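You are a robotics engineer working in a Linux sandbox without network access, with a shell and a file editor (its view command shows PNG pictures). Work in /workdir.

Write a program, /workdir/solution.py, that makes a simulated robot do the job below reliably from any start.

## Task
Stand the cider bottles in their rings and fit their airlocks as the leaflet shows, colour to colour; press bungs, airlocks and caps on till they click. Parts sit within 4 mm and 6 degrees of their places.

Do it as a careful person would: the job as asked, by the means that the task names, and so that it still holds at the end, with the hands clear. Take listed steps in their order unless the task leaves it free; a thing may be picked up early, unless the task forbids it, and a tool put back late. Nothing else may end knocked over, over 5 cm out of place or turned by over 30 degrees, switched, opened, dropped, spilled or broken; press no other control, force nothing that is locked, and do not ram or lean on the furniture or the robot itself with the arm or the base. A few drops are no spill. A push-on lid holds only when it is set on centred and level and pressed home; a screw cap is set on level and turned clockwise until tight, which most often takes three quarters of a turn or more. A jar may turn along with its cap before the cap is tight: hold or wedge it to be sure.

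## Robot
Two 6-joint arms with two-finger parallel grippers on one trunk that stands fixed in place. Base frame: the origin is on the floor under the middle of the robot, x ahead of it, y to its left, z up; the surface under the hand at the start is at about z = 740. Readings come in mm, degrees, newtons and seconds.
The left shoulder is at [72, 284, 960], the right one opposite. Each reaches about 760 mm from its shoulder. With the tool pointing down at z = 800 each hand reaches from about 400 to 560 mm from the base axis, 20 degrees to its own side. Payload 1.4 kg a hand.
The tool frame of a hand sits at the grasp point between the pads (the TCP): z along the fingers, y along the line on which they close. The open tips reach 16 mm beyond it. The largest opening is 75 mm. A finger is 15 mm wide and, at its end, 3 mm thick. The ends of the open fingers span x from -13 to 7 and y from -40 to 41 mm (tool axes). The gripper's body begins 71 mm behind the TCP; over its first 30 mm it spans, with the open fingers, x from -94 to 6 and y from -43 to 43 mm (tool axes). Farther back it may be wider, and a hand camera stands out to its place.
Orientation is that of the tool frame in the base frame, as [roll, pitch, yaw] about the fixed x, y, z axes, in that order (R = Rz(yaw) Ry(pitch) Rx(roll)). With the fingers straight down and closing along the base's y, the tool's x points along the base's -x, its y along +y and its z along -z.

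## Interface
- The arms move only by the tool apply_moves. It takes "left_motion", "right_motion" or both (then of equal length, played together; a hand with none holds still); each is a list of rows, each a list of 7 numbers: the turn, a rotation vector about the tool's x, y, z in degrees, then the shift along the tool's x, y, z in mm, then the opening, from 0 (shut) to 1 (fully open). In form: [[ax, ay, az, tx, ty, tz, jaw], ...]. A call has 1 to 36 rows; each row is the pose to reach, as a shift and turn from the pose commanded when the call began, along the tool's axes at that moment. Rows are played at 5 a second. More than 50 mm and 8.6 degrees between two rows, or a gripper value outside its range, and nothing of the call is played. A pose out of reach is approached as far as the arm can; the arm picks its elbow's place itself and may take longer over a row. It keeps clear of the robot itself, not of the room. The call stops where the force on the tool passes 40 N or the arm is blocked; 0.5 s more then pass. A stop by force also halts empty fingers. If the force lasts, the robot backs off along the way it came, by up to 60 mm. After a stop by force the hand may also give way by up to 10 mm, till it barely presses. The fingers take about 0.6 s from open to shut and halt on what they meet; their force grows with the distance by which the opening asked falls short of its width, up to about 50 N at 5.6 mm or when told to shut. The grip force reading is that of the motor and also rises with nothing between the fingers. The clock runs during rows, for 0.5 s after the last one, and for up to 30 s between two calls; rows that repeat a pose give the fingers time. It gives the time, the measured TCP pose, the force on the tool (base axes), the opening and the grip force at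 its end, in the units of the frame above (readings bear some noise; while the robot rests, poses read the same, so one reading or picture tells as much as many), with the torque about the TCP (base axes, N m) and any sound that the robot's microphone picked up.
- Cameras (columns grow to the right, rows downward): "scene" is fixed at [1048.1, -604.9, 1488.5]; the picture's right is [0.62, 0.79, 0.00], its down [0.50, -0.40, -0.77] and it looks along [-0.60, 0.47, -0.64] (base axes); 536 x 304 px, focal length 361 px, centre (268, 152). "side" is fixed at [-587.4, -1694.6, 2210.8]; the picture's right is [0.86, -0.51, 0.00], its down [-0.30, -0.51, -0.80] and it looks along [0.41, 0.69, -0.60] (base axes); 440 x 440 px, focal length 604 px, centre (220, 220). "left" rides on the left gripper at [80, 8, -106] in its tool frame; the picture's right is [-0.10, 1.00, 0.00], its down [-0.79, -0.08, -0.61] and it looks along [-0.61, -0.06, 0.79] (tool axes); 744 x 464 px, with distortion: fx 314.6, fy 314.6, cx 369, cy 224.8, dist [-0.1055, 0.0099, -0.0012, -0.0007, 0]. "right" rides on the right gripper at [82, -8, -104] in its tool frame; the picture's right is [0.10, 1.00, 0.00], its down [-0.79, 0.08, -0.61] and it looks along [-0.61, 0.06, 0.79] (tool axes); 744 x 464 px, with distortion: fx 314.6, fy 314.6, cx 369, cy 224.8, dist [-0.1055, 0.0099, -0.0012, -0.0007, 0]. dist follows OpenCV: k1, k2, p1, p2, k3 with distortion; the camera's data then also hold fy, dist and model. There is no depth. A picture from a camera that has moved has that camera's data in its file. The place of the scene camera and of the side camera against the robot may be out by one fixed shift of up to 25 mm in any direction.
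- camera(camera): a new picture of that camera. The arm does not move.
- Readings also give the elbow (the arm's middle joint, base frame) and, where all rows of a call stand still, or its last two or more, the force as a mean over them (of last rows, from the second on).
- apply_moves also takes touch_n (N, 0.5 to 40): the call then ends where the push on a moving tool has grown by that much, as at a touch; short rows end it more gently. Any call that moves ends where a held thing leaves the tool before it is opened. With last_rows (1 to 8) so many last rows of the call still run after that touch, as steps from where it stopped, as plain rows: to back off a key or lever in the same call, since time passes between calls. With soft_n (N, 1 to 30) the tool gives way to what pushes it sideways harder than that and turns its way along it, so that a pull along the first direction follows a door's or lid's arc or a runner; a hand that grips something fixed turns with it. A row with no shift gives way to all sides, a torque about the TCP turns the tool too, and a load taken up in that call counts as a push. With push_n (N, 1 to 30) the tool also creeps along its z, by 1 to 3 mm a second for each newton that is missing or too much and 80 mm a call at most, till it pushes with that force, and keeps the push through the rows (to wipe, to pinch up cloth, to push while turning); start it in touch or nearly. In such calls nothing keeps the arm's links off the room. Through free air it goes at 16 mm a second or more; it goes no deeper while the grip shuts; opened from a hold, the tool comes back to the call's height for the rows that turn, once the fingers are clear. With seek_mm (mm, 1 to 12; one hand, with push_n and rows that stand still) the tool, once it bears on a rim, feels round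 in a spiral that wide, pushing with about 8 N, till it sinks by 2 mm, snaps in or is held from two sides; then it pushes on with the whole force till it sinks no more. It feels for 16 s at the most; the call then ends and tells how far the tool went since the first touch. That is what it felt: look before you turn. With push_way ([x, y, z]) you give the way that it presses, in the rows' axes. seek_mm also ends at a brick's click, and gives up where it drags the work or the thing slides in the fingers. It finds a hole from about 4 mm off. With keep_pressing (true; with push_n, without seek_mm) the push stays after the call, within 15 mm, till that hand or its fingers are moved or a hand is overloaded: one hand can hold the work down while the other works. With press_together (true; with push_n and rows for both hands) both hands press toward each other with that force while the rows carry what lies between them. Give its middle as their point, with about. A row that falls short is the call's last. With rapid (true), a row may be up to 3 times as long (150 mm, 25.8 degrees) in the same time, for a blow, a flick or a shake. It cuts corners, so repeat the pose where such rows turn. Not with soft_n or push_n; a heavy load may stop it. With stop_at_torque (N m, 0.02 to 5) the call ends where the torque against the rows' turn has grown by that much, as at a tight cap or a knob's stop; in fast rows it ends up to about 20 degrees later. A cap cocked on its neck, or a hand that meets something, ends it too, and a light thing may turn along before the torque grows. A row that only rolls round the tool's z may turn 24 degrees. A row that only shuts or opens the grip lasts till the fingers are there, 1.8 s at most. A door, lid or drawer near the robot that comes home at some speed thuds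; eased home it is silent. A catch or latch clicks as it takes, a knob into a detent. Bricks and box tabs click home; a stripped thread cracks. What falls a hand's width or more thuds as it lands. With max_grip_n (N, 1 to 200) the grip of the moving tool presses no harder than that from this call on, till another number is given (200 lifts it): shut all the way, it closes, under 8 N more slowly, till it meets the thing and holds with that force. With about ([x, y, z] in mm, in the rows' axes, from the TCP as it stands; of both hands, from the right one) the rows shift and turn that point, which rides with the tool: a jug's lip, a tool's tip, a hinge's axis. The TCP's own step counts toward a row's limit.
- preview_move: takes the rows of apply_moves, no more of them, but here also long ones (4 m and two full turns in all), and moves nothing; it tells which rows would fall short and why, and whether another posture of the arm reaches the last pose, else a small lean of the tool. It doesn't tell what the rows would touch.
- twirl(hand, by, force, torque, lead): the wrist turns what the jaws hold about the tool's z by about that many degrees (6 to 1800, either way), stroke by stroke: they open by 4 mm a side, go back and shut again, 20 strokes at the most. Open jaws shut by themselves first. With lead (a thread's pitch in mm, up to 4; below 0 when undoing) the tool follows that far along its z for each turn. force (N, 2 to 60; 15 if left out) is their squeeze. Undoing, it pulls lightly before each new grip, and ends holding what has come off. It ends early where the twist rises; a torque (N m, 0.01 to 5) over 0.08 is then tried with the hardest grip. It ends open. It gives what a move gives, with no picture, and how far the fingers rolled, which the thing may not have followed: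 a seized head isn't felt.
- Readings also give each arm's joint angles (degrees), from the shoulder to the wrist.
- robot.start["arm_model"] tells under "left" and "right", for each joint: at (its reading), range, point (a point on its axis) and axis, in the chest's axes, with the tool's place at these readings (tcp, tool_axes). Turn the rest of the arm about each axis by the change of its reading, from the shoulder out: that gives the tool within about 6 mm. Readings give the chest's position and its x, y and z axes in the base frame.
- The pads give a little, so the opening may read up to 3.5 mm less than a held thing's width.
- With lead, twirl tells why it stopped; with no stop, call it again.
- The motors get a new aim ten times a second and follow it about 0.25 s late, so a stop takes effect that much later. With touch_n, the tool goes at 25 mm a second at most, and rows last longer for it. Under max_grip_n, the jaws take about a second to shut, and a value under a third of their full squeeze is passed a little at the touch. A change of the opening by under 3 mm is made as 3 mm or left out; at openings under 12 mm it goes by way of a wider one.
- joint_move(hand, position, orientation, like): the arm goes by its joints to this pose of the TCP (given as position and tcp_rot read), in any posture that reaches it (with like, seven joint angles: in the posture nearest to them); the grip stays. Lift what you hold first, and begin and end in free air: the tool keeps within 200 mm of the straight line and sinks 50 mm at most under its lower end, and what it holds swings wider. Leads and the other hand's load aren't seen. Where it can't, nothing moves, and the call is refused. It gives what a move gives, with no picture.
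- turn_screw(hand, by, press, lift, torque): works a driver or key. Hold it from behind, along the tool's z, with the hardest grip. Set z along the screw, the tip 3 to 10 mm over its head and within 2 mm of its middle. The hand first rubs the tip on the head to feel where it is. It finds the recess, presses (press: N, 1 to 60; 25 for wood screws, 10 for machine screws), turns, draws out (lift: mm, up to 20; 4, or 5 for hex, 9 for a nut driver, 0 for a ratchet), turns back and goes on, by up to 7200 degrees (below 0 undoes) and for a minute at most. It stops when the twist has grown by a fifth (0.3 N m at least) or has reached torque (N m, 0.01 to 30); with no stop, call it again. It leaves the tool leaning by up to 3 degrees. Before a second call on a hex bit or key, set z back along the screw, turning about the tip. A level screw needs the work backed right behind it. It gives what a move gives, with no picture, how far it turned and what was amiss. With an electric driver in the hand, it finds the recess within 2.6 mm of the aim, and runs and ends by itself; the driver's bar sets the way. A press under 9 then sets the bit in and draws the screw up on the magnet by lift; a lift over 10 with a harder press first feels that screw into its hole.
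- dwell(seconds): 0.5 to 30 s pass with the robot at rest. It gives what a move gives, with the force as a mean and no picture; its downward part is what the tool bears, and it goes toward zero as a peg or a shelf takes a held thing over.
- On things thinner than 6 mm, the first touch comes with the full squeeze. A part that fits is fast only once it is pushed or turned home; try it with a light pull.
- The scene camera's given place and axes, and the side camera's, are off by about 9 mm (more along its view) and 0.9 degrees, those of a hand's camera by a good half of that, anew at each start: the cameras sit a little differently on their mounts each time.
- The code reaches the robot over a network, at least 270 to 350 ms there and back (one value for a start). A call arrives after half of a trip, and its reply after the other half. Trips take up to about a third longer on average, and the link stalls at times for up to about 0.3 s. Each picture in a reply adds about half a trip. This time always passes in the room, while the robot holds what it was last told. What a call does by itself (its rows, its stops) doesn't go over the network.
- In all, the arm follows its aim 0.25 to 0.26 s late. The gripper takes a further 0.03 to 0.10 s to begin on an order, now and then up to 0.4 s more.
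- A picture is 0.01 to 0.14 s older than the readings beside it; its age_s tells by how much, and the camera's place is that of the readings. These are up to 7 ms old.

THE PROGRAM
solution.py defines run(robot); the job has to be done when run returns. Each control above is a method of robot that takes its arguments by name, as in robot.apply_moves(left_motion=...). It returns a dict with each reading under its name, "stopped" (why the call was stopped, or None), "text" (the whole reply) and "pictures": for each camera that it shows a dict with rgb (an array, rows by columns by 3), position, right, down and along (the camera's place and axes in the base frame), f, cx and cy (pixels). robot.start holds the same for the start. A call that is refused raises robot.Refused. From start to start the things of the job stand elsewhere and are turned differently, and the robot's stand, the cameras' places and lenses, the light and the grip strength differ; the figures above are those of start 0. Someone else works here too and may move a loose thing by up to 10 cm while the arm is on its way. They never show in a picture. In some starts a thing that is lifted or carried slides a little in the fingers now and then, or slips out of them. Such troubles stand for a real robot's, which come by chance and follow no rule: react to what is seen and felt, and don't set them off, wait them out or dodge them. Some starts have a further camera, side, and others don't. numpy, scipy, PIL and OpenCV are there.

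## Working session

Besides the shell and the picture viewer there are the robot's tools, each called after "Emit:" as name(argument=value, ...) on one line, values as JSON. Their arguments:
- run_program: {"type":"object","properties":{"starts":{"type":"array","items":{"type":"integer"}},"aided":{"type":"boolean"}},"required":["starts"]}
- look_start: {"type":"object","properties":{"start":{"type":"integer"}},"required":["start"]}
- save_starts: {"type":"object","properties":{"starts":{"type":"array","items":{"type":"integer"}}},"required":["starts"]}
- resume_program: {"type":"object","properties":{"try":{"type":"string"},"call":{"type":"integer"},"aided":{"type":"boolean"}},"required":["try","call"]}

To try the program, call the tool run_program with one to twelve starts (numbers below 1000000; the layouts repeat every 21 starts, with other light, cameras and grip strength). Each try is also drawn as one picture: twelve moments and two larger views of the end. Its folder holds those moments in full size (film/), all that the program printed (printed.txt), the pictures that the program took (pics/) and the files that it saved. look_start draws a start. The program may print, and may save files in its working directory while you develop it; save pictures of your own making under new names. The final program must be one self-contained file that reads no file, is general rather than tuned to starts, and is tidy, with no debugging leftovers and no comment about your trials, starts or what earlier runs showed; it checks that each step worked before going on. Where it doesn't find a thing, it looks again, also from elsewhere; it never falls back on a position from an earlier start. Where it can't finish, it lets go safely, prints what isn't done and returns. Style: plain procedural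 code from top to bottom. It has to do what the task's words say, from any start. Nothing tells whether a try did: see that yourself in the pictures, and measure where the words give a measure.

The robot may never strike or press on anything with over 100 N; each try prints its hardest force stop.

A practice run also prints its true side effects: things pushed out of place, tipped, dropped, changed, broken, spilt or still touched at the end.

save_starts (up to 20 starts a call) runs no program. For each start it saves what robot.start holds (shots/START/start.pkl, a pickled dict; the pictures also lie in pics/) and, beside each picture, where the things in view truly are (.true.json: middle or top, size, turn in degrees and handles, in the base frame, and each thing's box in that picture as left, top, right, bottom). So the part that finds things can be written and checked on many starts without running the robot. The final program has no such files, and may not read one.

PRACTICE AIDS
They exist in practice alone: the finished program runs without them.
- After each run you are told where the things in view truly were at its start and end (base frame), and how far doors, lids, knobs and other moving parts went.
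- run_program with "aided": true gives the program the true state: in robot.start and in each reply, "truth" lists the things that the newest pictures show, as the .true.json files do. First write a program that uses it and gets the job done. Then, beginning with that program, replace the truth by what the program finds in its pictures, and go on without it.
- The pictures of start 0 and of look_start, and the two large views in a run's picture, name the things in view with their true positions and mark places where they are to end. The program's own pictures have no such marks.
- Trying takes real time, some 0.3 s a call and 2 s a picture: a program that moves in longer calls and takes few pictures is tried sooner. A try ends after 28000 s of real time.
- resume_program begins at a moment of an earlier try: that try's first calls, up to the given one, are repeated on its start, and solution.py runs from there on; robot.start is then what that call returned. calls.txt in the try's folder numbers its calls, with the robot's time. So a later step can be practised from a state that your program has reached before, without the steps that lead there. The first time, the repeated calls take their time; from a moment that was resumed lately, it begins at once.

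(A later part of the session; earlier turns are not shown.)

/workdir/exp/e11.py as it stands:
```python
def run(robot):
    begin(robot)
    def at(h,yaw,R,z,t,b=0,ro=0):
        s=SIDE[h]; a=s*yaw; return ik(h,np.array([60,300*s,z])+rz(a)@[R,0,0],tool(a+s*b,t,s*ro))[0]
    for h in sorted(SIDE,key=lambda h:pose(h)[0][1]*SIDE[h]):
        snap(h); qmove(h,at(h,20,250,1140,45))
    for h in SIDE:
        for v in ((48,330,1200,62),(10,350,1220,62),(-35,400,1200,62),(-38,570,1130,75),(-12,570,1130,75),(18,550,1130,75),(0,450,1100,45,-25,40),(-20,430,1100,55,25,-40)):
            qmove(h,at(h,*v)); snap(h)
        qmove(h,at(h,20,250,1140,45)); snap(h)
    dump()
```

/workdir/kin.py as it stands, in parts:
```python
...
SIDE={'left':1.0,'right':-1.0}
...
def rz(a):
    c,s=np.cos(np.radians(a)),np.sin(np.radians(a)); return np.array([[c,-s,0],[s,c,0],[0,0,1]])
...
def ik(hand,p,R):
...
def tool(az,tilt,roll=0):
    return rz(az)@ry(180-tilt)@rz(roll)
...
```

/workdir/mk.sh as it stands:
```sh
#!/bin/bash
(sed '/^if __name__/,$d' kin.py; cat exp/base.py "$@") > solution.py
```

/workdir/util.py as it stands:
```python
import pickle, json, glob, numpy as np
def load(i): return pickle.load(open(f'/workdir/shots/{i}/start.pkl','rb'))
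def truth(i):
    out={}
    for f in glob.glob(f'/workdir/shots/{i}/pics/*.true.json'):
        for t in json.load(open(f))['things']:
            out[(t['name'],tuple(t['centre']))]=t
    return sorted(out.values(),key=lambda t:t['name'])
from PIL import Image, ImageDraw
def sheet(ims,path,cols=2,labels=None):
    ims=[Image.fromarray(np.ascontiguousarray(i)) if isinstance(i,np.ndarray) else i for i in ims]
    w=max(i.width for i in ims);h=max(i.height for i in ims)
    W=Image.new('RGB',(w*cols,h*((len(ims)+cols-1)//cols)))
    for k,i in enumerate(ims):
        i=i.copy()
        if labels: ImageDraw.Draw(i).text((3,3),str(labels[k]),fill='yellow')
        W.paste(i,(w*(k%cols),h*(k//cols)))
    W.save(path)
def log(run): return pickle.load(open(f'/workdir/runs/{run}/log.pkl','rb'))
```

Emit:
run_program(starts=[116,117,118,119,120,121,122,123,124,125], aided=true)

```text
start 116: the program ran to its end; ended at 73 s after 40 calls; force stops 0; side effects: none; picture: runs/016_start116/film.png
truly, at the start (base frame, mm): red trial bottle middle [500.0, 321.0, 812.0], turned 119.0 degrees; airlock float middle [456.0, -482.0, 762.0], turned 139.0 degrees; green trial bottle middle [604.0, 411.0, 812.0], turned -73.0 degrees; airlock float middle [342.0, -225.0, 762.0], turned 5.0 degrees; blue trial bottle middle [681.0, 137.0, 812.0], turned -54.0 degrees; airlock float middle [320.0, -400.0, 762.0], turned -173.0 degrees; red bung middle [754.0, -285.0, 753.0], turned 109.0 degrees; red airlock middle [483.0, -361.0, 757.0], turned -176.0 degrees; red airlock cap middle [451.0, -229.0, 747.0], turned -177.0 degrees; green bung middle [566.0, -329.0, 753.0], turned 58.0 degrees; green airlock middle [619.0, -227.0, 757.0], turned -5.0 degrees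; green airlock cap middle [509.0, -557.0, 747.0], turned -62.0 degrees; blue bung middle [539.0, -268.0, 753.0], turned -8.0 degrees; blue airlock middle [367.0, -424.0, 757.0], turned -100.0 degrees; blue airlock cap middle [676.0, -194.0, 747.0], turned 58.0 degrees
truly, at the end (base frame, mm): red trial bottle middle [500.0, 321.0, 812.0], turned 119.0 degrees; airlock float middle [456.0, -482.0, 762.0], turned 139.0 degrees; green trial bottle middle [604.0, 411.0, 812.0], turned -73.0 degrees; airlock float middle [342.0, -225.0, 762.0], turned 5.0 degrees; blue trial bottle middle [681.0, 137.0, 812.0], turned -54.0 degrees; airlock float middle [320.0, -400.0, 762.0], turned -173.0 degrees; red bung middle [754.0, -285.0, 753.0], turned 109.0 degrees; red airlock middle [483.0, -361.0, 757.0], turned -176.0 degrees; red airlock cap middle [451.0, -229.0, 747.0], turned -177.0 degrees; green bung middle [566.0, -329.0, 753.0], turned 58.0 degrees; green airlock middle [619.0, -227.0, 757.0], turned -5.0 degrees; green airlock cap middle [509.0, -557.0, 747.0], turned -62.0 degrees; blue bung middle [539.0, -268.0, 753.0], turned -8.0 degrees; blue airlock middle [367.0, -424.0, 757.0], turned -100.0 degrees; blue airlock cap middle [676.0, -194.0, 747.0], turned 58.0 degrees

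start 117: the program ran to its end; ended at 74 s after 40 calls; force stops 0; side effects: none; picture: runs/016_start117/film.png
truly, at the start (base frame, mm): red trial bottle middle [574.0, 340.0, 812.0], turned 86.0 degrees; airlock float middle [717.0, -146.0, 762.0], turned 38.0 degrees; green trial bottle middle [366.0, 151.0, 812.0], turned -94.0 degrees; airlock float middle [294.0, -199.0, 762.0], turned -13.0 degrees; blue trial bottle middle [342.0, 282.0, 812.0], turned -137.0 degrees; airlock float middle [463.0, -109.0, 762.0], turned -97.0 degrees; red bung middle [544.0, -436.0, 753.0], turned -117.0 degrees; red airlock middle [570.0, -104.0, 757.0], turned -97.0 degrees; red airlock cap middle [445.0, -227.0, 747.0], turned 168.0 degrees; green bung middle [764.0, -349.0, 753.0], turned -106.0 degrees; green airlock middle [726.0, -391.0, 757.0], turned 14.0 degrees; green airlock cap middle [627.0, -37.0, 747.0], turned 1.0 degrees; blue bung middle [487.0, -367.0, 753.0], turned -8.0 degrees; blue airlock middle [621.0, 68.0, 757.0], turned 118.0 degrees; blue airlock cap middle [387.0, -125.0, 747.0], turned -24.0 degrees; airlock rack middle [589.0, -213.0, 755.0], turned -89.0 degrees
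truly, at the end (base frame, mm): red trial bottle middle [574.0, 340.0, 812.0], turned 86.0 degrees; airlock float middle [717.0, -146.0, 762.0], turned 38.0 degrees; green trial bottle middle [366.0, 151.0, 812.0], turned -94.0 degrees; airlock float middle [294.0, -199.0, 762.0], turned -13.0 degrees; blue trial bottle middle [342.0, 282.0, 812.0], turned -137.0 degrees; airlock float middle [463.0, -109.0, 762.0], turned -97.0 degrees; red bung middle [544.0, -436.0, 753.0], turned -117.0 degrees; red airlock middle [570.0, -104.0, 757.0], turned -97.0 degrees; red airlock cap middle [445.0, -227.0, 747.0], turned 168.0 degrees; green bung middle [764.0, -349.0, 753.0], turned -106.0 degrees; green airlock middle [726.0, -391.0, 757.0], turned 14.0 degrees; green airlock cap middle [627.0, -37.0, 747.0], turned 1.0 degrees; blue bung middle [487.0, -367.0, 753.0], turned -8.0 degrees; blue airlock middle [621.0, 68.0, 757.0], turned 118.0 degrees; blue airlock cap middle [387.0, -125.0, 747.0], turned -24.0 degrees

start 118: the program ran to its end; ended at 72 s after 40 calls; force stops 0; side effects: none; picture: runs/016_start118/film.png
truly, at the start (base frame, mm): red trial bottle middle [390.0, 376.0, 812.0], turned -118.0 degrees; airlock float middle [707.0, -4.0, 762.0], turned -167.0 degrees; green trial bottle middle [745.0, 402.0, 812.0], turned -91.0 degrees; airlock float middle [593.0, 29.0, 762.0], turned 72.0 degrees; blue trial bottle middle [653.0, 155.0, 812.0], turned -23.0 degrees; airlock float middle [541.0, -466.0, 762.0], turned 99.0 degrees; red bung middle [312.0, -196.0, 753.0], turned -140.0 degrees; red airlock middle [461.0, -353.0, 757.0], turned 8.0 degrees; red airlock cap middle [393.0, -135.0, 747.0], turned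 20.0 degrees; green bung middle [458.0, -161.0, 753.0], turned -125.0 degrees; green airlock middle [689.0, -276.0, 757.0], turned -145.0 degrees; green airlock cap middle [389.0, -361.0, 747.0], turned -111.0 degrees; blue bung middle [491.0, -293.0, 753.0], turned 2.0 degrees; blue airlock middle [703.0, -186.0, 757.0], turned 23.0 degrees; blue airlock cap middle [324.0, -2.0, 747.0], turned 42.0 degrees; airlock rack middle [610.0, -200.0, 755.0], turned -90.0 degrees
truly, at the end (base frame, mm): red trial bottle middle [390.0, 376.0, 812.0], turned -118.0 degrees; airlock float middle [707.0, -4.0, 762.0], turned -167.0 degrees; green trial bottle middle [745.0, 402.0, 812.0], turned -91.0 degrees; airlock float middle [593.0, 29.0, 762.0], turned 72.0 degrees; blue trial bottle middle [653.0, 155.0, 812.0], turned -23.0 degrees; airlock float middle [541.0, -466.0, 762.0], turned 99.0 degrees; red bung middle [312.0, -196.0, 753.0], turned -140.0 degrees; red airlock middle [461.0, -353.0, 757.0], turned 8.0 degrees; red airlock cap middle [393.0, -135.0, 747.0], turned 20.0 degrees; green bung middle [458.0, -161.0, 753.0], turned -125.0 degrees; green airlock middle [689.0, -276.0, 757.0], turned -145.0 degrees; green airlock cap middle [389.0, -361.0, 747.0], turned -111.0 degrees; blue bung middle [491.0, -293.0, 753.0], turned 2.0 degrees; blue airlock middle [703.0, -186.0, 757.0], turned 23.0 degrees; blue airlock cap middle [324.0, -2.0, 747.0], turned 42.0 degrees

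start 119: the program ran to its end; ended at 71 s after 40 calls; force stops 0; side effects: none; picture: runs/016_start119/film.png
truly, at the start (base frame, mm): red trial bottle middle [368.0, 550.0, 812.0], turned 108.0 degrees; airlock float middle [358.0, 218.0, 762.0], turned 39.0 degrees; green trial bottle middle [354.0, 387.0, 812.0], turned -4.0 degrees; airlock float middle [605.0, 234.0, 762.0], turned 9.0 degrees; blue trial bottle middle [604.0, 587.0, 812.0], turned -83.0 degrees; airlock float middle [438.0, -203.0, 762.0], turned -47.0 degrees; red bung middle [683.0, -26.0, 753.0], turned 3.0 degrees; red airlock middle [684.0, 112.0, 757.0], turned -55.0 degrees; red airlock cap middle [298.0, 132.0, 747.0], turned -91.0 degrees; green bung middle [529.0, -97.0, 753.0], turned -172.0 degrees; green airlock middle [473.0, 3.0, 757.0], turned 82.0 degrees; green airlock cap middle [387.0, 12.0, 747.0], turned 8.0 degrees; blue bung middle [445.0, -88.0, 753.0], turned -100.0 degrees; blue airlock middle [298.0, 134.0, 771.0], turned -143.0 degrees; blue airlock cap middle [681.0, 290.0, 747.0], turned -100.0 degrees
truly, at the end (base frame, mm): red trial bottle middle [368.0, 550.0, 812.0], turned 108.0 degrees; airlock float middle [358.0, 218.0, 762.0], turned 39.0 degrees; green trial bottle middle [354.0, 387.0, 812.0], turned -4.0 degrees; airlock float middle [605.0, 234.0, 762.0], turned 9.0 degrees; blue trial bottle middle [604.0, 587.0, 812.0], turned -83.0 degrees; airlock float middle [438.0, -203.0, 762.0], turned -47.0 degrees; red bung middle [683.0, -26.0, 753.0], turned 3.0 degrees; red airlock middle [684.0, 112.0, 757.0], turned -55.0 degrees; red airlock cap middle [298.0, 132.0, 747.0], turned -91.0 degrees; green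 bung middle [529.0, -97.0, 753.0], turned -172.0 degrees; green airlock middle [473.0, 3.0, 757.0], turned 82.0 degrees; green airlock cap middle [387.0, 12.0, 747.0], turned 8.0 degrees; blue bung middle [445.0, -88.0, 753.0], turned -100.0 degrees; blue airlock middle [298.0, 134.0, 771.0], turned -143.0 degrees; blue airlock cap middle [681.0, 290.0, 747.0], turned -100.0 degrees

start 120: the program ran to its end; ended at 73 s after 40 calls; force stops 0; side effects: none; picture: runs/016_start120/film.png
truly, at the start (base frame, mm): red trial bottle middle [386.0, 257.0, 812.0], turned -85.0 degrees; airlock float middle [710.0, -216.0, 762.0], turned -72.0 degrees; green trial bottle middle [644.0, -39.0, 812.0], turned -142.0 degrees; airlock float middle [437.0, -245.0, 762.0], turned -77.0 degrees; blue trial bottle middle [624.0, 81.0, 812.0], turned -90.0 degrees; airlock float middle [697.0, -117.0, 762.0], turned -122.0 degrees; red bung middle [720.0, -417.0, 753.0], turned -53.0 degrees; red airlock middle [590.0, -154.0, 757.0], turned -4.0 degrees; red airlock cap middle [329.0, -166.0, 747.0], turned -23.0 degrees; green bung middle [652.0, -175.0, 753.0], turned -172.0 degrees; green airlock middle [536.0, -448.0, 757.0], turned 6.0 degrees; green airlock cap middle [492.0, -462.0, 747.0], turned -111.0 degrees; blue bung middle [418.0, -416.0, 753.0], turned -42.0 degrees; blue airlock middle [415.0, -548.0, 757.0], turned 32.0 degrees; blue airlock cap middle [379.0, -92.0, 747.0], turned -53.0 degrees; airlock rack middle [610.0, -350.0, 755.0], turned -90.0 degrees
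truly, at the end (base frame, mm): red trial bottle middle [386.0, 257.0, 812.0], turned -85.0 degrees; airlock float middle [710.0, -216.0, 762.0], turned -72.0 degrees; green trial bottle middle [644.0, -39.0, 812.0], turned -142.0 degrees; airlock float middle [437.0, -245.0, 762.0], turned -77.0 degrees; blue trial bottle middle [624.0, 81.0, 812.0], turned -90.0 degrees; airlock float middle [697.0, -117.0, 762.0], turned -122.0 degrees; red bung middle [720.0, -417.0, 753.0], turned -53.0 degrees; red airlock middle [590.0, -154.0, 757.0], turned -4.0 degrees; red airlock cap middle [329.0, -166.0, 747.0], turned -23.0 degrees; green bung middle [652.0, -175.0, 753.0], turned -172.0 degrees; green airlock middle [536.0, -448.0, 757.0], turned 6.0 degrees; green airlock cap middle [492.0, -462.0, 747.0], turned -111.0 degrees; blue bung middle [418.0, -416.0, 753.0], turned -42.0 degrees; blue airlock middle [415.0, -548.0, 757.0], turned 32.0 degrees; blue airlock cap middle [379.0, -92.0, 747.0], turned -53.0 degrees

start 121: the program ran to its end; ended at 70 s after 40 calls; force stops 0; side effects: none; picture: runs/016_start121/film.png
truly, at the start (base frame, mm): red trial bottle middle [442.0, 427.0, 812.0], turned 153.0 degrees; airlock float middle [692.0, -71.0, 762.0], turned 22.0 degrees; green trial bottle middle [447.0, 700.0, 812.0], turned -86.0 degrees; airlock float middle [597.0, -316.0, 762.0], turned -48.0 degrees; blue trial bottle middle [588.0, 497.0, 812.0], turned 20.0 degrees; airlock float middle [394.0, -209.0, 762.0], turned 3.0 degrees; red bung middle [550.0, -241.0, 753.0], turned 40.0 degrees; red airlock middle [374.0, 156.0, 757.0], turned -14.0 degrees; red airlock cap middle [355.0, 200.0, 747.0], turned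 -41.0 degrees; green bung middle [495.0, -140.0, 753.0], turned 67.0 degrees; green airlock middle [645.0, 349.0, 757.0], turned -103.0 degrees; green airlock cap middle [649.0, 93.0, 747.0], turned -45.0 degrees; blue bung middle [321.0, -114.0, 753.0], turned 159.0 degrees; blue airlock middle [660.0, 163.0, 757.0], turned -173.0 degrees; blue airlock cap middle [617.0, 250.0, 747.0], turned 74.0 degrees
truly, at the end (base frame, mm): red trial bottle middle [442.0, 427.0, 812.0], turned 153.0 degrees; airlock float middle [692.0, -71.0, 762.0], turned 22.0 degrees; green trial bottle middle [447.0, 700.0, 812.0], turned -86.0 degrees; airlock float middle [597.0, -316.0, 762.0], turned -48.0 degrees; blue trial bottle middle [588.0, 497.0, 812.0], turned 20.0 degrees; airlock float middle [394.0, -209.0, 762.0], turned 3.0 degrees; red bung middle [550.0, -241.0, 753.0], turned 40.0 degrees; red airlock middle [374.0, 156.0, 757.0], turned -14.0 degrees; red airlock cap middle [355.0, 200.0, 747.0], turned -41.0 degrees; green bung middle [495.0, -140.0, 753.0], turned 67.0 degrees; green airlock middle [645.0, 349.0, 757.0], turned -103.0 degrees; green airlock cap middle [649.0, 93.0, 747.0], turned -45.0 degrees; blue bung middle [321.0, -114.0, 753.0], turned 159.0 degrees; blue airlock middle [660.0, 163.0, 757.0], turned -173.0 degrees; blue airlock cap middle [617.0, 250.0, 747.0], turned 74.0 degrees

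start 122: the program ran to its end; ended at 70 s after 40 calls; force stops 0; side effects: none; picture: runs/016_start122/film.png
truly, at the start (base frame, mm): red trial bottle middle [336.0, 601.0, 812.0], turned -147.0 degrees; airlock float middle [589.0, 341.0, 762.0], turned -104.0 degrees; green trial bottle middle [341.0, 416.0, 812.0], turned 172.0 degrees; airlock float middle [657.0, 234.0, 762.0], turned 175.0 degrees; blue trial bottle middle [533.0, 605.0, 812.0], turned 163.0 degrees; airlock float middle [611.0, 180.0, 762.0], turned 178.0 degrees; red bung middle [371.0, -103.0, 753.0], turned -57.0 degrees; red airlock middle [652.0, -193.0, 757.0], turned -106.0 degrees; red airlock cap middle [553.0, -139.0, 747.0], turned -11.0 degrees; green bung middle [704.0, 79.0, 753.0], turned 66.0 degrees; green airlock middle [390.0, 129.0, 757.0], turned 32.0 degrees; green airlock cap middle [275.0, 57.0, 747.0], turned 32.0 degrees; blue bung middle [471.0, -232.0, 753.0], turned 153.0 degrees; blue airlock middle [470.0, -45.0, 757.0], turned 46.0 degrees; blue airlock cap middle [676.0, 171.0, 747.0], turned 6.0 degrees; airlock rack middle [610.0, 0.0, 755.0], turned -90.0 degrees
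truly, at the end (base frame, mm): red trial bottle middle [336.0, 601.0, 812.0], turned -147.0 degrees; airlock float middle [589.0, 341.0, 762.0], turned -104.0 degrees; green trial bottle middle [341.0, 416.0, 812.0], turned 172.0 degrees; airlock float middle [657.0, 234.0, 762.0], turned 175.0 degrees; blue trial bottle middle [533.0, 605.0, 812.0], turned 163.0 degrees; airlock float middle [611.0, 180.0, 762.0], turned 178.0 degrees; red bung middle [371.0, -103.0, 753.0], turned -57.0 degrees; red airlock middle [652.0, -193.0, 757.0], turned -106.0 degrees; red airlock cap middle [553.0, -139.0, 747.0], turned -11.0 degrees; green bung middle [704.0, 79.0, 753.0], turned 66.0 degrees; green airlock middle [390.0, 129.0, 757.0], turned 32.0 degrees; green airlock cap middle [275.0, 57.0, 747.0], turned 32.0 degrees; blue bung middle [471.0, -232.0, 753.0], turned 153.0 degrees; blue airlock middle [470.0, -45.0, 757.0], turned 46.0 degrees; blue airlock cap middle [676.0, 171.0, 747.0], turned 6.0 degrees

start 123: the program ran to its end; ended at 71 s after 40 calls; force stops 0; side effects: none; picture: runs/016_start123/film.png
truly, at the start (base frame, mm): red trial bottle middle [401.0, 384.0, 812.0], turned 25.0 degrees; airlock float middle [664.0, -67.0, 762.0], turned -143.0 degrees; green trial bottle middle [539.0, 309.0, 812.0], turned 108.0 degrees; airlock float middle [518.0, -112.0, 762.0], turned -142.0 degrees; blue trial bottle middle [390.0, 160.0, 812.0], turned -61.0 degrees; airlock float middle [276.0, -287.0, 762.0], turned -173.0 degrees; red bung middle [569.0, -361.0, 753.0], turned 17.0 degrees; red airlock middle [515.0, -422.0, 757.0], turned -15.0 degrees; red airlock cap middle [748.0, -91.0, 747.0], turned -9.0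 degrees; green bung middle [464.0, -206.0, 753.0], turned 49.0 degrees; green airlock middle [587.0, 106.0, 757.0], turned -54.0 degrees; green airlock cap middle [589.0, -9.0, 747.0], turned 171.0 degrees; blue bung middle [630.0, -332.0, 753.0], turned 129.0 degrees; blue airlock middle [428.0, -434.0, 757.0], turned -48.0 degrees; blue airlock cap middle [378.0, -227.0, 747.0], turned -43.0 degrees; airlock rack middle [610.0, -200.0, 755.0], turned -90.0 degrees
truly, at the end (base frame, mm): red trial bottle middle [401.0, 384.0, 812.0], turned 25.0 degrees; airlock float middle [664.0, -67.0, 762.0], turned -143.0 degrees; green trial bottle middle [539.0, 309.0, 812.0], turned 108.0 degrees; airlock float middle [518.0, -112.0, 762.0], turned -142.0 degrees; blue trial bottle middle [390.0, 160.0, 812.0], turned -61.0 degrees; airlock float middle [276.0, -287.0, 762.0], turned -173.0 degrees; red bung middle [569.0, -361.0, 753.0], turned 17.0 degrees; red airlock middle [515.0, -422.0, 757.0], turned -15.0 degrees; red airlock cap middle [748.0, -91.0, 747.0], turned -9.0 degrees; green bung middle [464.0, -206.0, 753.0], turned 49.0 degrees; green airlock middle [587.0, 106.0, 757.0], turned -54.0 degrees; green airlock cap middle [589.0, -9.0, 747.0], turned 171.0 degrees; blue bung middle [630.0, -332.0, 753.0], turned 129.0 degrees; blue airlock middle [428.0, -434.0, 757.0], turned -48.0 degrees; blue airlock cap middle [378.0, -227.0, 747.0], turned -43.0 degrees

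start 124: the program ran to its end; ended at 70 s after 40 calls; force stops 0; side effects: none; picture: runs/016_start124/film.png
truly, at the start (base frame, mm): red trial bottle middle [348.0, 501.0, 812.0], turned 9.0 degrees; airlock float middle [498.0, -273.0, 762.0], turned -152.0 degrees; green trial bottle middle [624.0, 633.0, 812.0], turned -71.0 degrees; airlock float middle [566.0, -27.0, 762.0], turned -78.0 degrees; blue trial bottle middle [404.0, 318.0, 812.0], turned 80.0 degrees; airlock float middle [677.0, 190.0, 762.0], turned -31.0 degrees; red bung middle [536.0, -145.0, 753.0], turned 51.0 degrees; red airlock middle [344.0, 147.0, 757.0], turned -27.0 degrees; red airlock cap middle [602.0, 209.0, 747.0], turned 49.0 degrees; green bung middle [658.0, -212.0, 753.0], turned -32.0 degrees; green airlock middle [721.0, -47.0, 757.0], turned 86.0 degrees; green airlock cap middle [513.0, 52.0, 747.0], turned 76.0 degrees; blue bung middle [388.0, -103.0, 753.0], turned 89.0 degrees; blue airlock middle [424.0, -222.0, 757.0], turned -141.0 degrees; blue airlock cap middle [383.0, 95.0, 747.0], turned 146.0 degrees; airlock rack middle [650.0, -4.0, 755.0], turned -91.0 degrees
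truly, at the end (base frame, mm): red trial bottle middle [348.0, 501.0, 812.0], turned 9.0 degrees; airlock float middle [498.0, -273.0, 762.0], turned -152.0 degrees; green trial bottle middle [624.0, 633.0, 812.0], turned -71.0 degrees; airlock float middle [566.0, -27.0, 762.0], turned -78.0 degrees; blue trial bottle middle [404.0, 318.0, 812.0], turned 80.0 degrees; airlock float middle [677.0, 190.0, 762.0], turned -31.0 degrees; red bung middle [536.0, -145.0, 753.0], turned 51.0 degrees; red airlock middle [344.0, 147.0, 757.0], turned -27.0 degrees; red airlock cap middle [602.0, 209.0, 747.0], turned 49.0 degrees; green bung middle [658.0, -212.0, 753.0], turned -32.0 degrees; green airlock middle [721.0, -47.0, 757.0], turned 86.0 degrees; green airlock cap middle [513.0, 52.0, 747.0], turned 76.0 degrees; blue bung middle [388.0, -103.0, 753.0], turned 89.0 degrees; blue airlock middle [424.0, -222.0, 757.0], turned -141.0 degrees; blue airlock cap middle [383.0, 95.0, 747.0], turned 146.0 degrees

start 125: the program ran to its end; ended at 72 s after 40 calls; force stops 0; side effects: none; picture: runs/016_start125/film.png
truly, at the start (base frame, mm): red trial bottle middle [477.0, 330.0, 812.0], turned 156.0 degrees; airlock float middle [706.0, -69.0, 762.0], turned 98.0 degrees; green trial bottle middle [364.0, 179.0, 812.0], turned 60.0 degrees; airlock float middle [637.0, 36.0, 762.0], turned -93.0 degrees; blue trial bottle middle [616.0, 133.0, 812.0], turned -61.0 degrees; airlock float middle [279.0, -333.0, 762.0], turned 175.0 degrees; red bung middle [635.0, -102.0, 753.0], turned 169.0 degrees; red airlock middle [568.0, -406.0, 757.0], turned 13.0 degrees; red airlock cap middle [309.0, -57.0, 747.0], turned -40.0 degrees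; green bung middle [681.0, -489.0, 753.0], turned -74.0 degrees; green airlock middle [447.0, -449.0, 757.0], turned 19.0 degrees; green airlock cap middle [367.0, -346.0, 747.0], turned -127.0 degrees; blue bung middle [490.0, -554.0, 753.0], turned 2.0 degrees; blue airlock middle [374.0, -353.0, 771.0], turned 130.0 degrees; blue airlock cap middle [350.0, 70.0, 747.0], turned 81.0 degrees; airlock rack middle [613.0, -329.0, 755.0], turned -86.0 degrees
truly, at the end (base frame, mm): red trial bottle middle [477.0, 330.0, 812.0], turned 156.0 degrees; airlock float middle [706.0, -69.0, 762.0], turned 98.0 degrees; green trial bottle middle [364.0, 179.0, 812.0], turned 60.0 degrees; airlock float middle [637.0, 36.0, 762.0], turned -93.0 degrees; blue trial bottle middle [616.0, 133.0, 812.0], turned -61.0 degrees; airlock float middle [279.0, -333.0, 762.0], turned 175.0 degrees; red bung middle [635.0, -102.0, 753.0], turned 169.0 degrees; red airlock middle [568.0, -406.0, 757.0], turned 13.0 degrees; red airlock cap middle [309.0, -57.0, 747.0], turned -40.0 degrees; green bung middle [681.0, -489.0, 753.0], turned -74.0 degrees; green airlock middle [447.0, -449.0, 757.0], turned 19.0 degrees; green airlock cap middle [367.0, -346.0, 747.0], turned -127.0 degrees; blue bung middle [490.0, -554.0, 753.0], turned 2.0 degrees; blue airlock middle [374.0, -353.0, 771.0], turned 130.0 degrees; blue airlock cap middle [350.0, 70.0, 747.0], turned 81.0 degrees
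```

```bash
cd /workdir && python3 -c "
from util import *
import glob
ims=[]
for i in range(105,126):
    L=pickle.load(open(glob.glob(f'runs/01[56]_start{i}/log.pkl')[0],'rb'))
    ims.append(Image.fromarray(L[6 if i%2 else 15]['pic']['rgb']).resize((496,309)))
sheet(ims[:20],'view/a.png',4,list(range(105,126)))"
```

```text
(no output)
```

View /workdir/view/a.png

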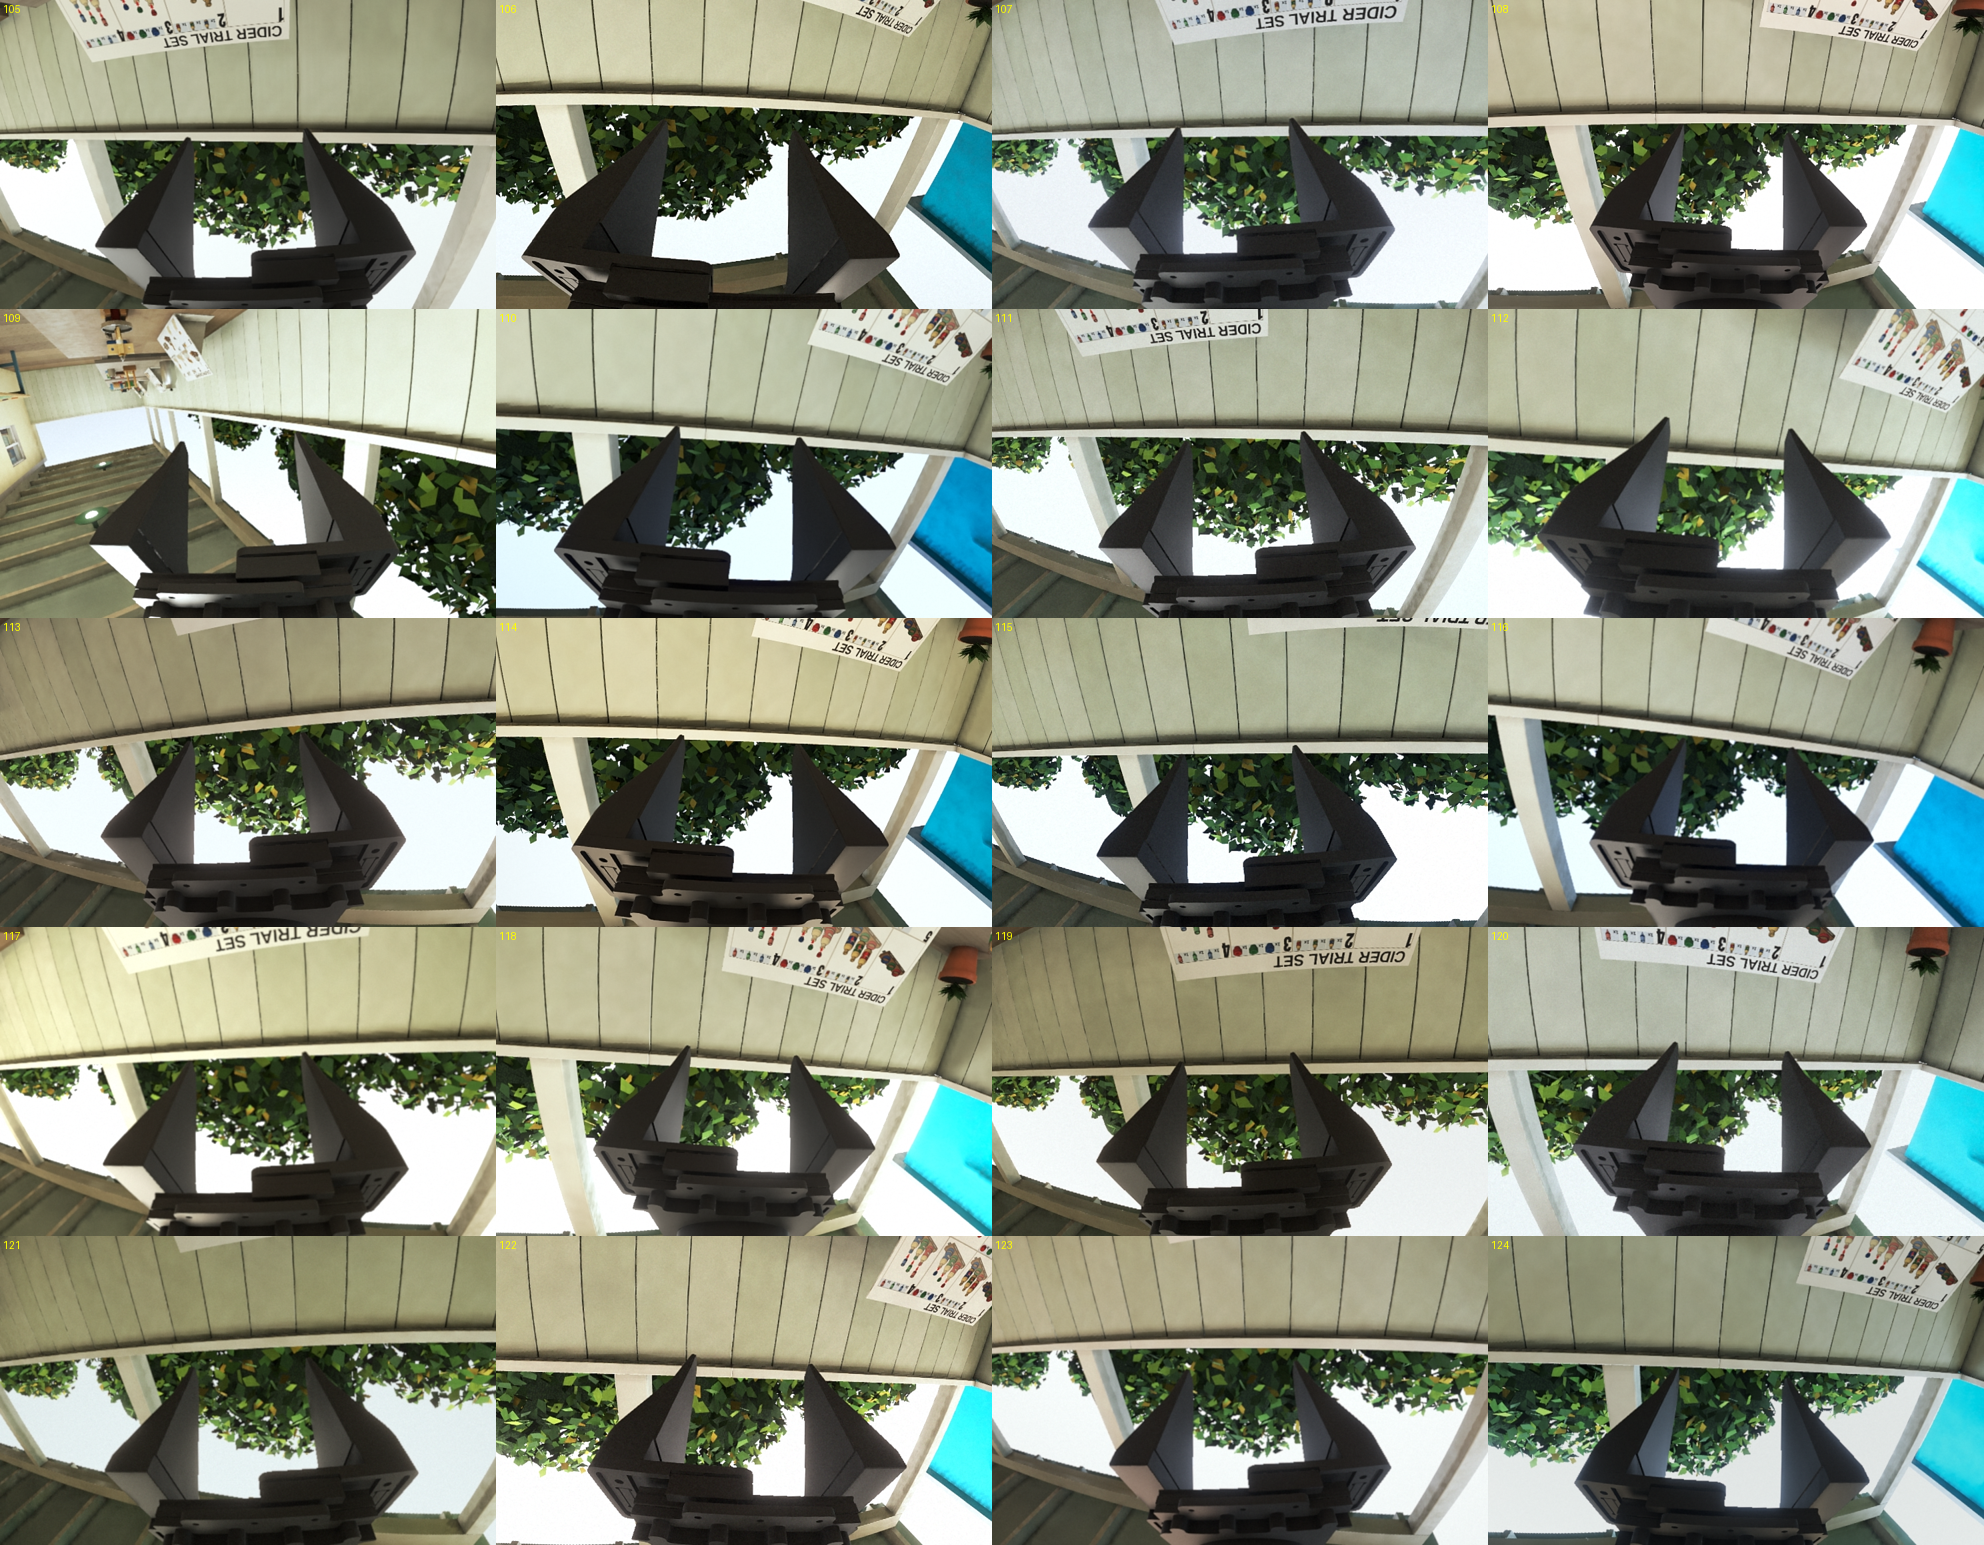

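```bash
cd /workdir && sed -i 's/for v in ((48,330.*/for v in ((45,260,1040,7),(0,260,1040,7),(-45,280,1040,8),(-40,420,1060,23),(-10,420,1060,23),(22,400,1060,21),(0,380,1040,24,-50,0),(-20,380,1040,24,50,0)):/; s/at(h,20,250,1140,45)/at(h,20,250,1100,20)/g' exp/e11.py && ./mk.sh exp/e11.py; python3 - <<'E'
import sys; sys.path.insert(0,'/workdir')
from kin import *
np.set_printoptions(precision=0,suppress=True)
def at(h,yaw,R,z,t,b=0,ro=0):
    s=SIDE[h]; a=s*yaw; return ik(h,np.array([60,300*s,z])+rz(a)@[R,0,0],tool(a+s*b,t,s*ro))
for v in ((20,250,1100,20),(45,260,1040,7),(0,260,1040,7),(-45,280,1040,8),(-40,420,1060,23),(-10,420,1060,23),(22,400,1060,21),(0,380,1040,24,-50,0),(-20,380,1040,24,50,0)): print(at('left',*v))
E
```

```text
(array([-20.,  -7.,  83.,  84.,  90.,   0.]), np.float64(90.99507977649773))
(array([-45.,   2.,  88.,  83.,  90.,   0.]), np.float64(104.40851683208285))
(array([-0.,  2., 88., 83., 90., -0.]), np.float64(104.40851683208285))
(array([45.,  6., 84., 82., 90.,  0.]), np.float64(94.3388928847786))
(array([40., 26., 54., 77., 90.,  0.]), np.float64(31.837646901395885))
(array([10., 26., 54., 77., 90.,  0.]), np.float64(31.837646901395885))
(array([-22.,  23.,  59.,  78.,  90.,   0.]), np.float64(38.88002667413798))
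(array([ -3.,  18.,  70.,  78.,  71., -51.]), np.float64(59.95272882380709))
(array([ 23.,  18.,  70.,  78., 109.,  51.]), np.float64(59.95272882380709))
```

Emit:
run_program(starts=[109], aided=true)

```text
start 109: the program ran to its end; ended at 69 s after 40 calls; force stops 0; side effects: none; picture: runs/017_start109/film.png
truly, at the start (base frame, mm): red trial bottle middle [329.0, 678.0, 812.0], turned 75.0 degrees; airlock float middle [726.0, 338.0, 762.0], turned -26.0 degrees; green trial bottle middle [-4.0, 742.0, 812.0], turned 27.0 degrees; airlock float middle [488.0, 293.0, 762.0], turned 170.0 degrees; blue trial bottle middle [74.0, 649.0, 812.0], turned -171.0 degrees; airlock float middle [388.0, 488.0, 762.0], turned -143.0 degrees; red bung middle [565.0, 44.0, 753.0], turned 175.0 degrees; red airlock middle [415.0, 274.0, 757.0], turned -98.0 degrees; red airlock cap middle [762.0, 189.0, 747.0], turned 41.0 degrees; green bung middle [542.0, 524.0, 753.0], turned 126.0 degrees; green airlock middle [520.0, 426.0, 757.0], turned 73.0 degrees; green airlock cap middle [508.0, 204.0, 747.0], turned 159.0 degrees; blue bung middle [418.0, 106.0, 753.0], turned -105.0 degrees; blue airlock middle [488.0, 600.0, 758.0], turned 126.0 degrees; blue airlock cap middle [484.0, 545.0, 747.0], turned 132.0 degrees
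truly, at the end (base frame, mm): red trial bottle middle [329.0, 678.0, 812.0], turned 75.0 degrees; airlock float middle [726.0, 338.0, 762.0], turned -26.0 degrees; green trial bottle middle [-4.0, 742.0, 812.0], turned 27.0 degrees; airlock float middle [488.0, 293.0, 762.0], turned 170.0 degrees; blue trial bottle middle [74.0, 649.0, 812.0], turned -171.0 degrees; airlock float middle [388.0, 488.0, 762.0], turned -143.0 degrees; red bung middle [565.0, 44.0, 753.0], turned 175.0 degrees; red airlock middle [415.0, 274.0, 757.0], turned -98.0 degrees; red airlock cap middle [762.0, 189.0, 747.0], turned 41.0 degrees; green bung middle [542.0, 524.0, 753.0], turned 126.0 degrees; green airlock middle [520.0, 426.0, 757.0], turned 73.0 degrees; green airlock cap middle [508.0, 204.0, 747.0], turned 159.0 degrees; blue bung middle [418.0, 106.0, 753.0], turned -105.0 degrees; blue airlock middle [488.0, 600.0, 758.0], turned 126.0 degrees; blue airlock cap middle [484.0, 545.0, 747.0], turned 132.0 degrees
```

```bash
cd /workdir && rm -rf runs/015_* runs/016_*/pics; python3 -c "
from util import *
L=log('017_start109')
sheet([Image.fromarray(l['pic']['rgb']).resize((496,309)) for l in L],'view/a.png',4,list(range(20)))"; df -h . | tail -1
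```

```text
/dev/vda        252G  2.4G   79G   3% /
```

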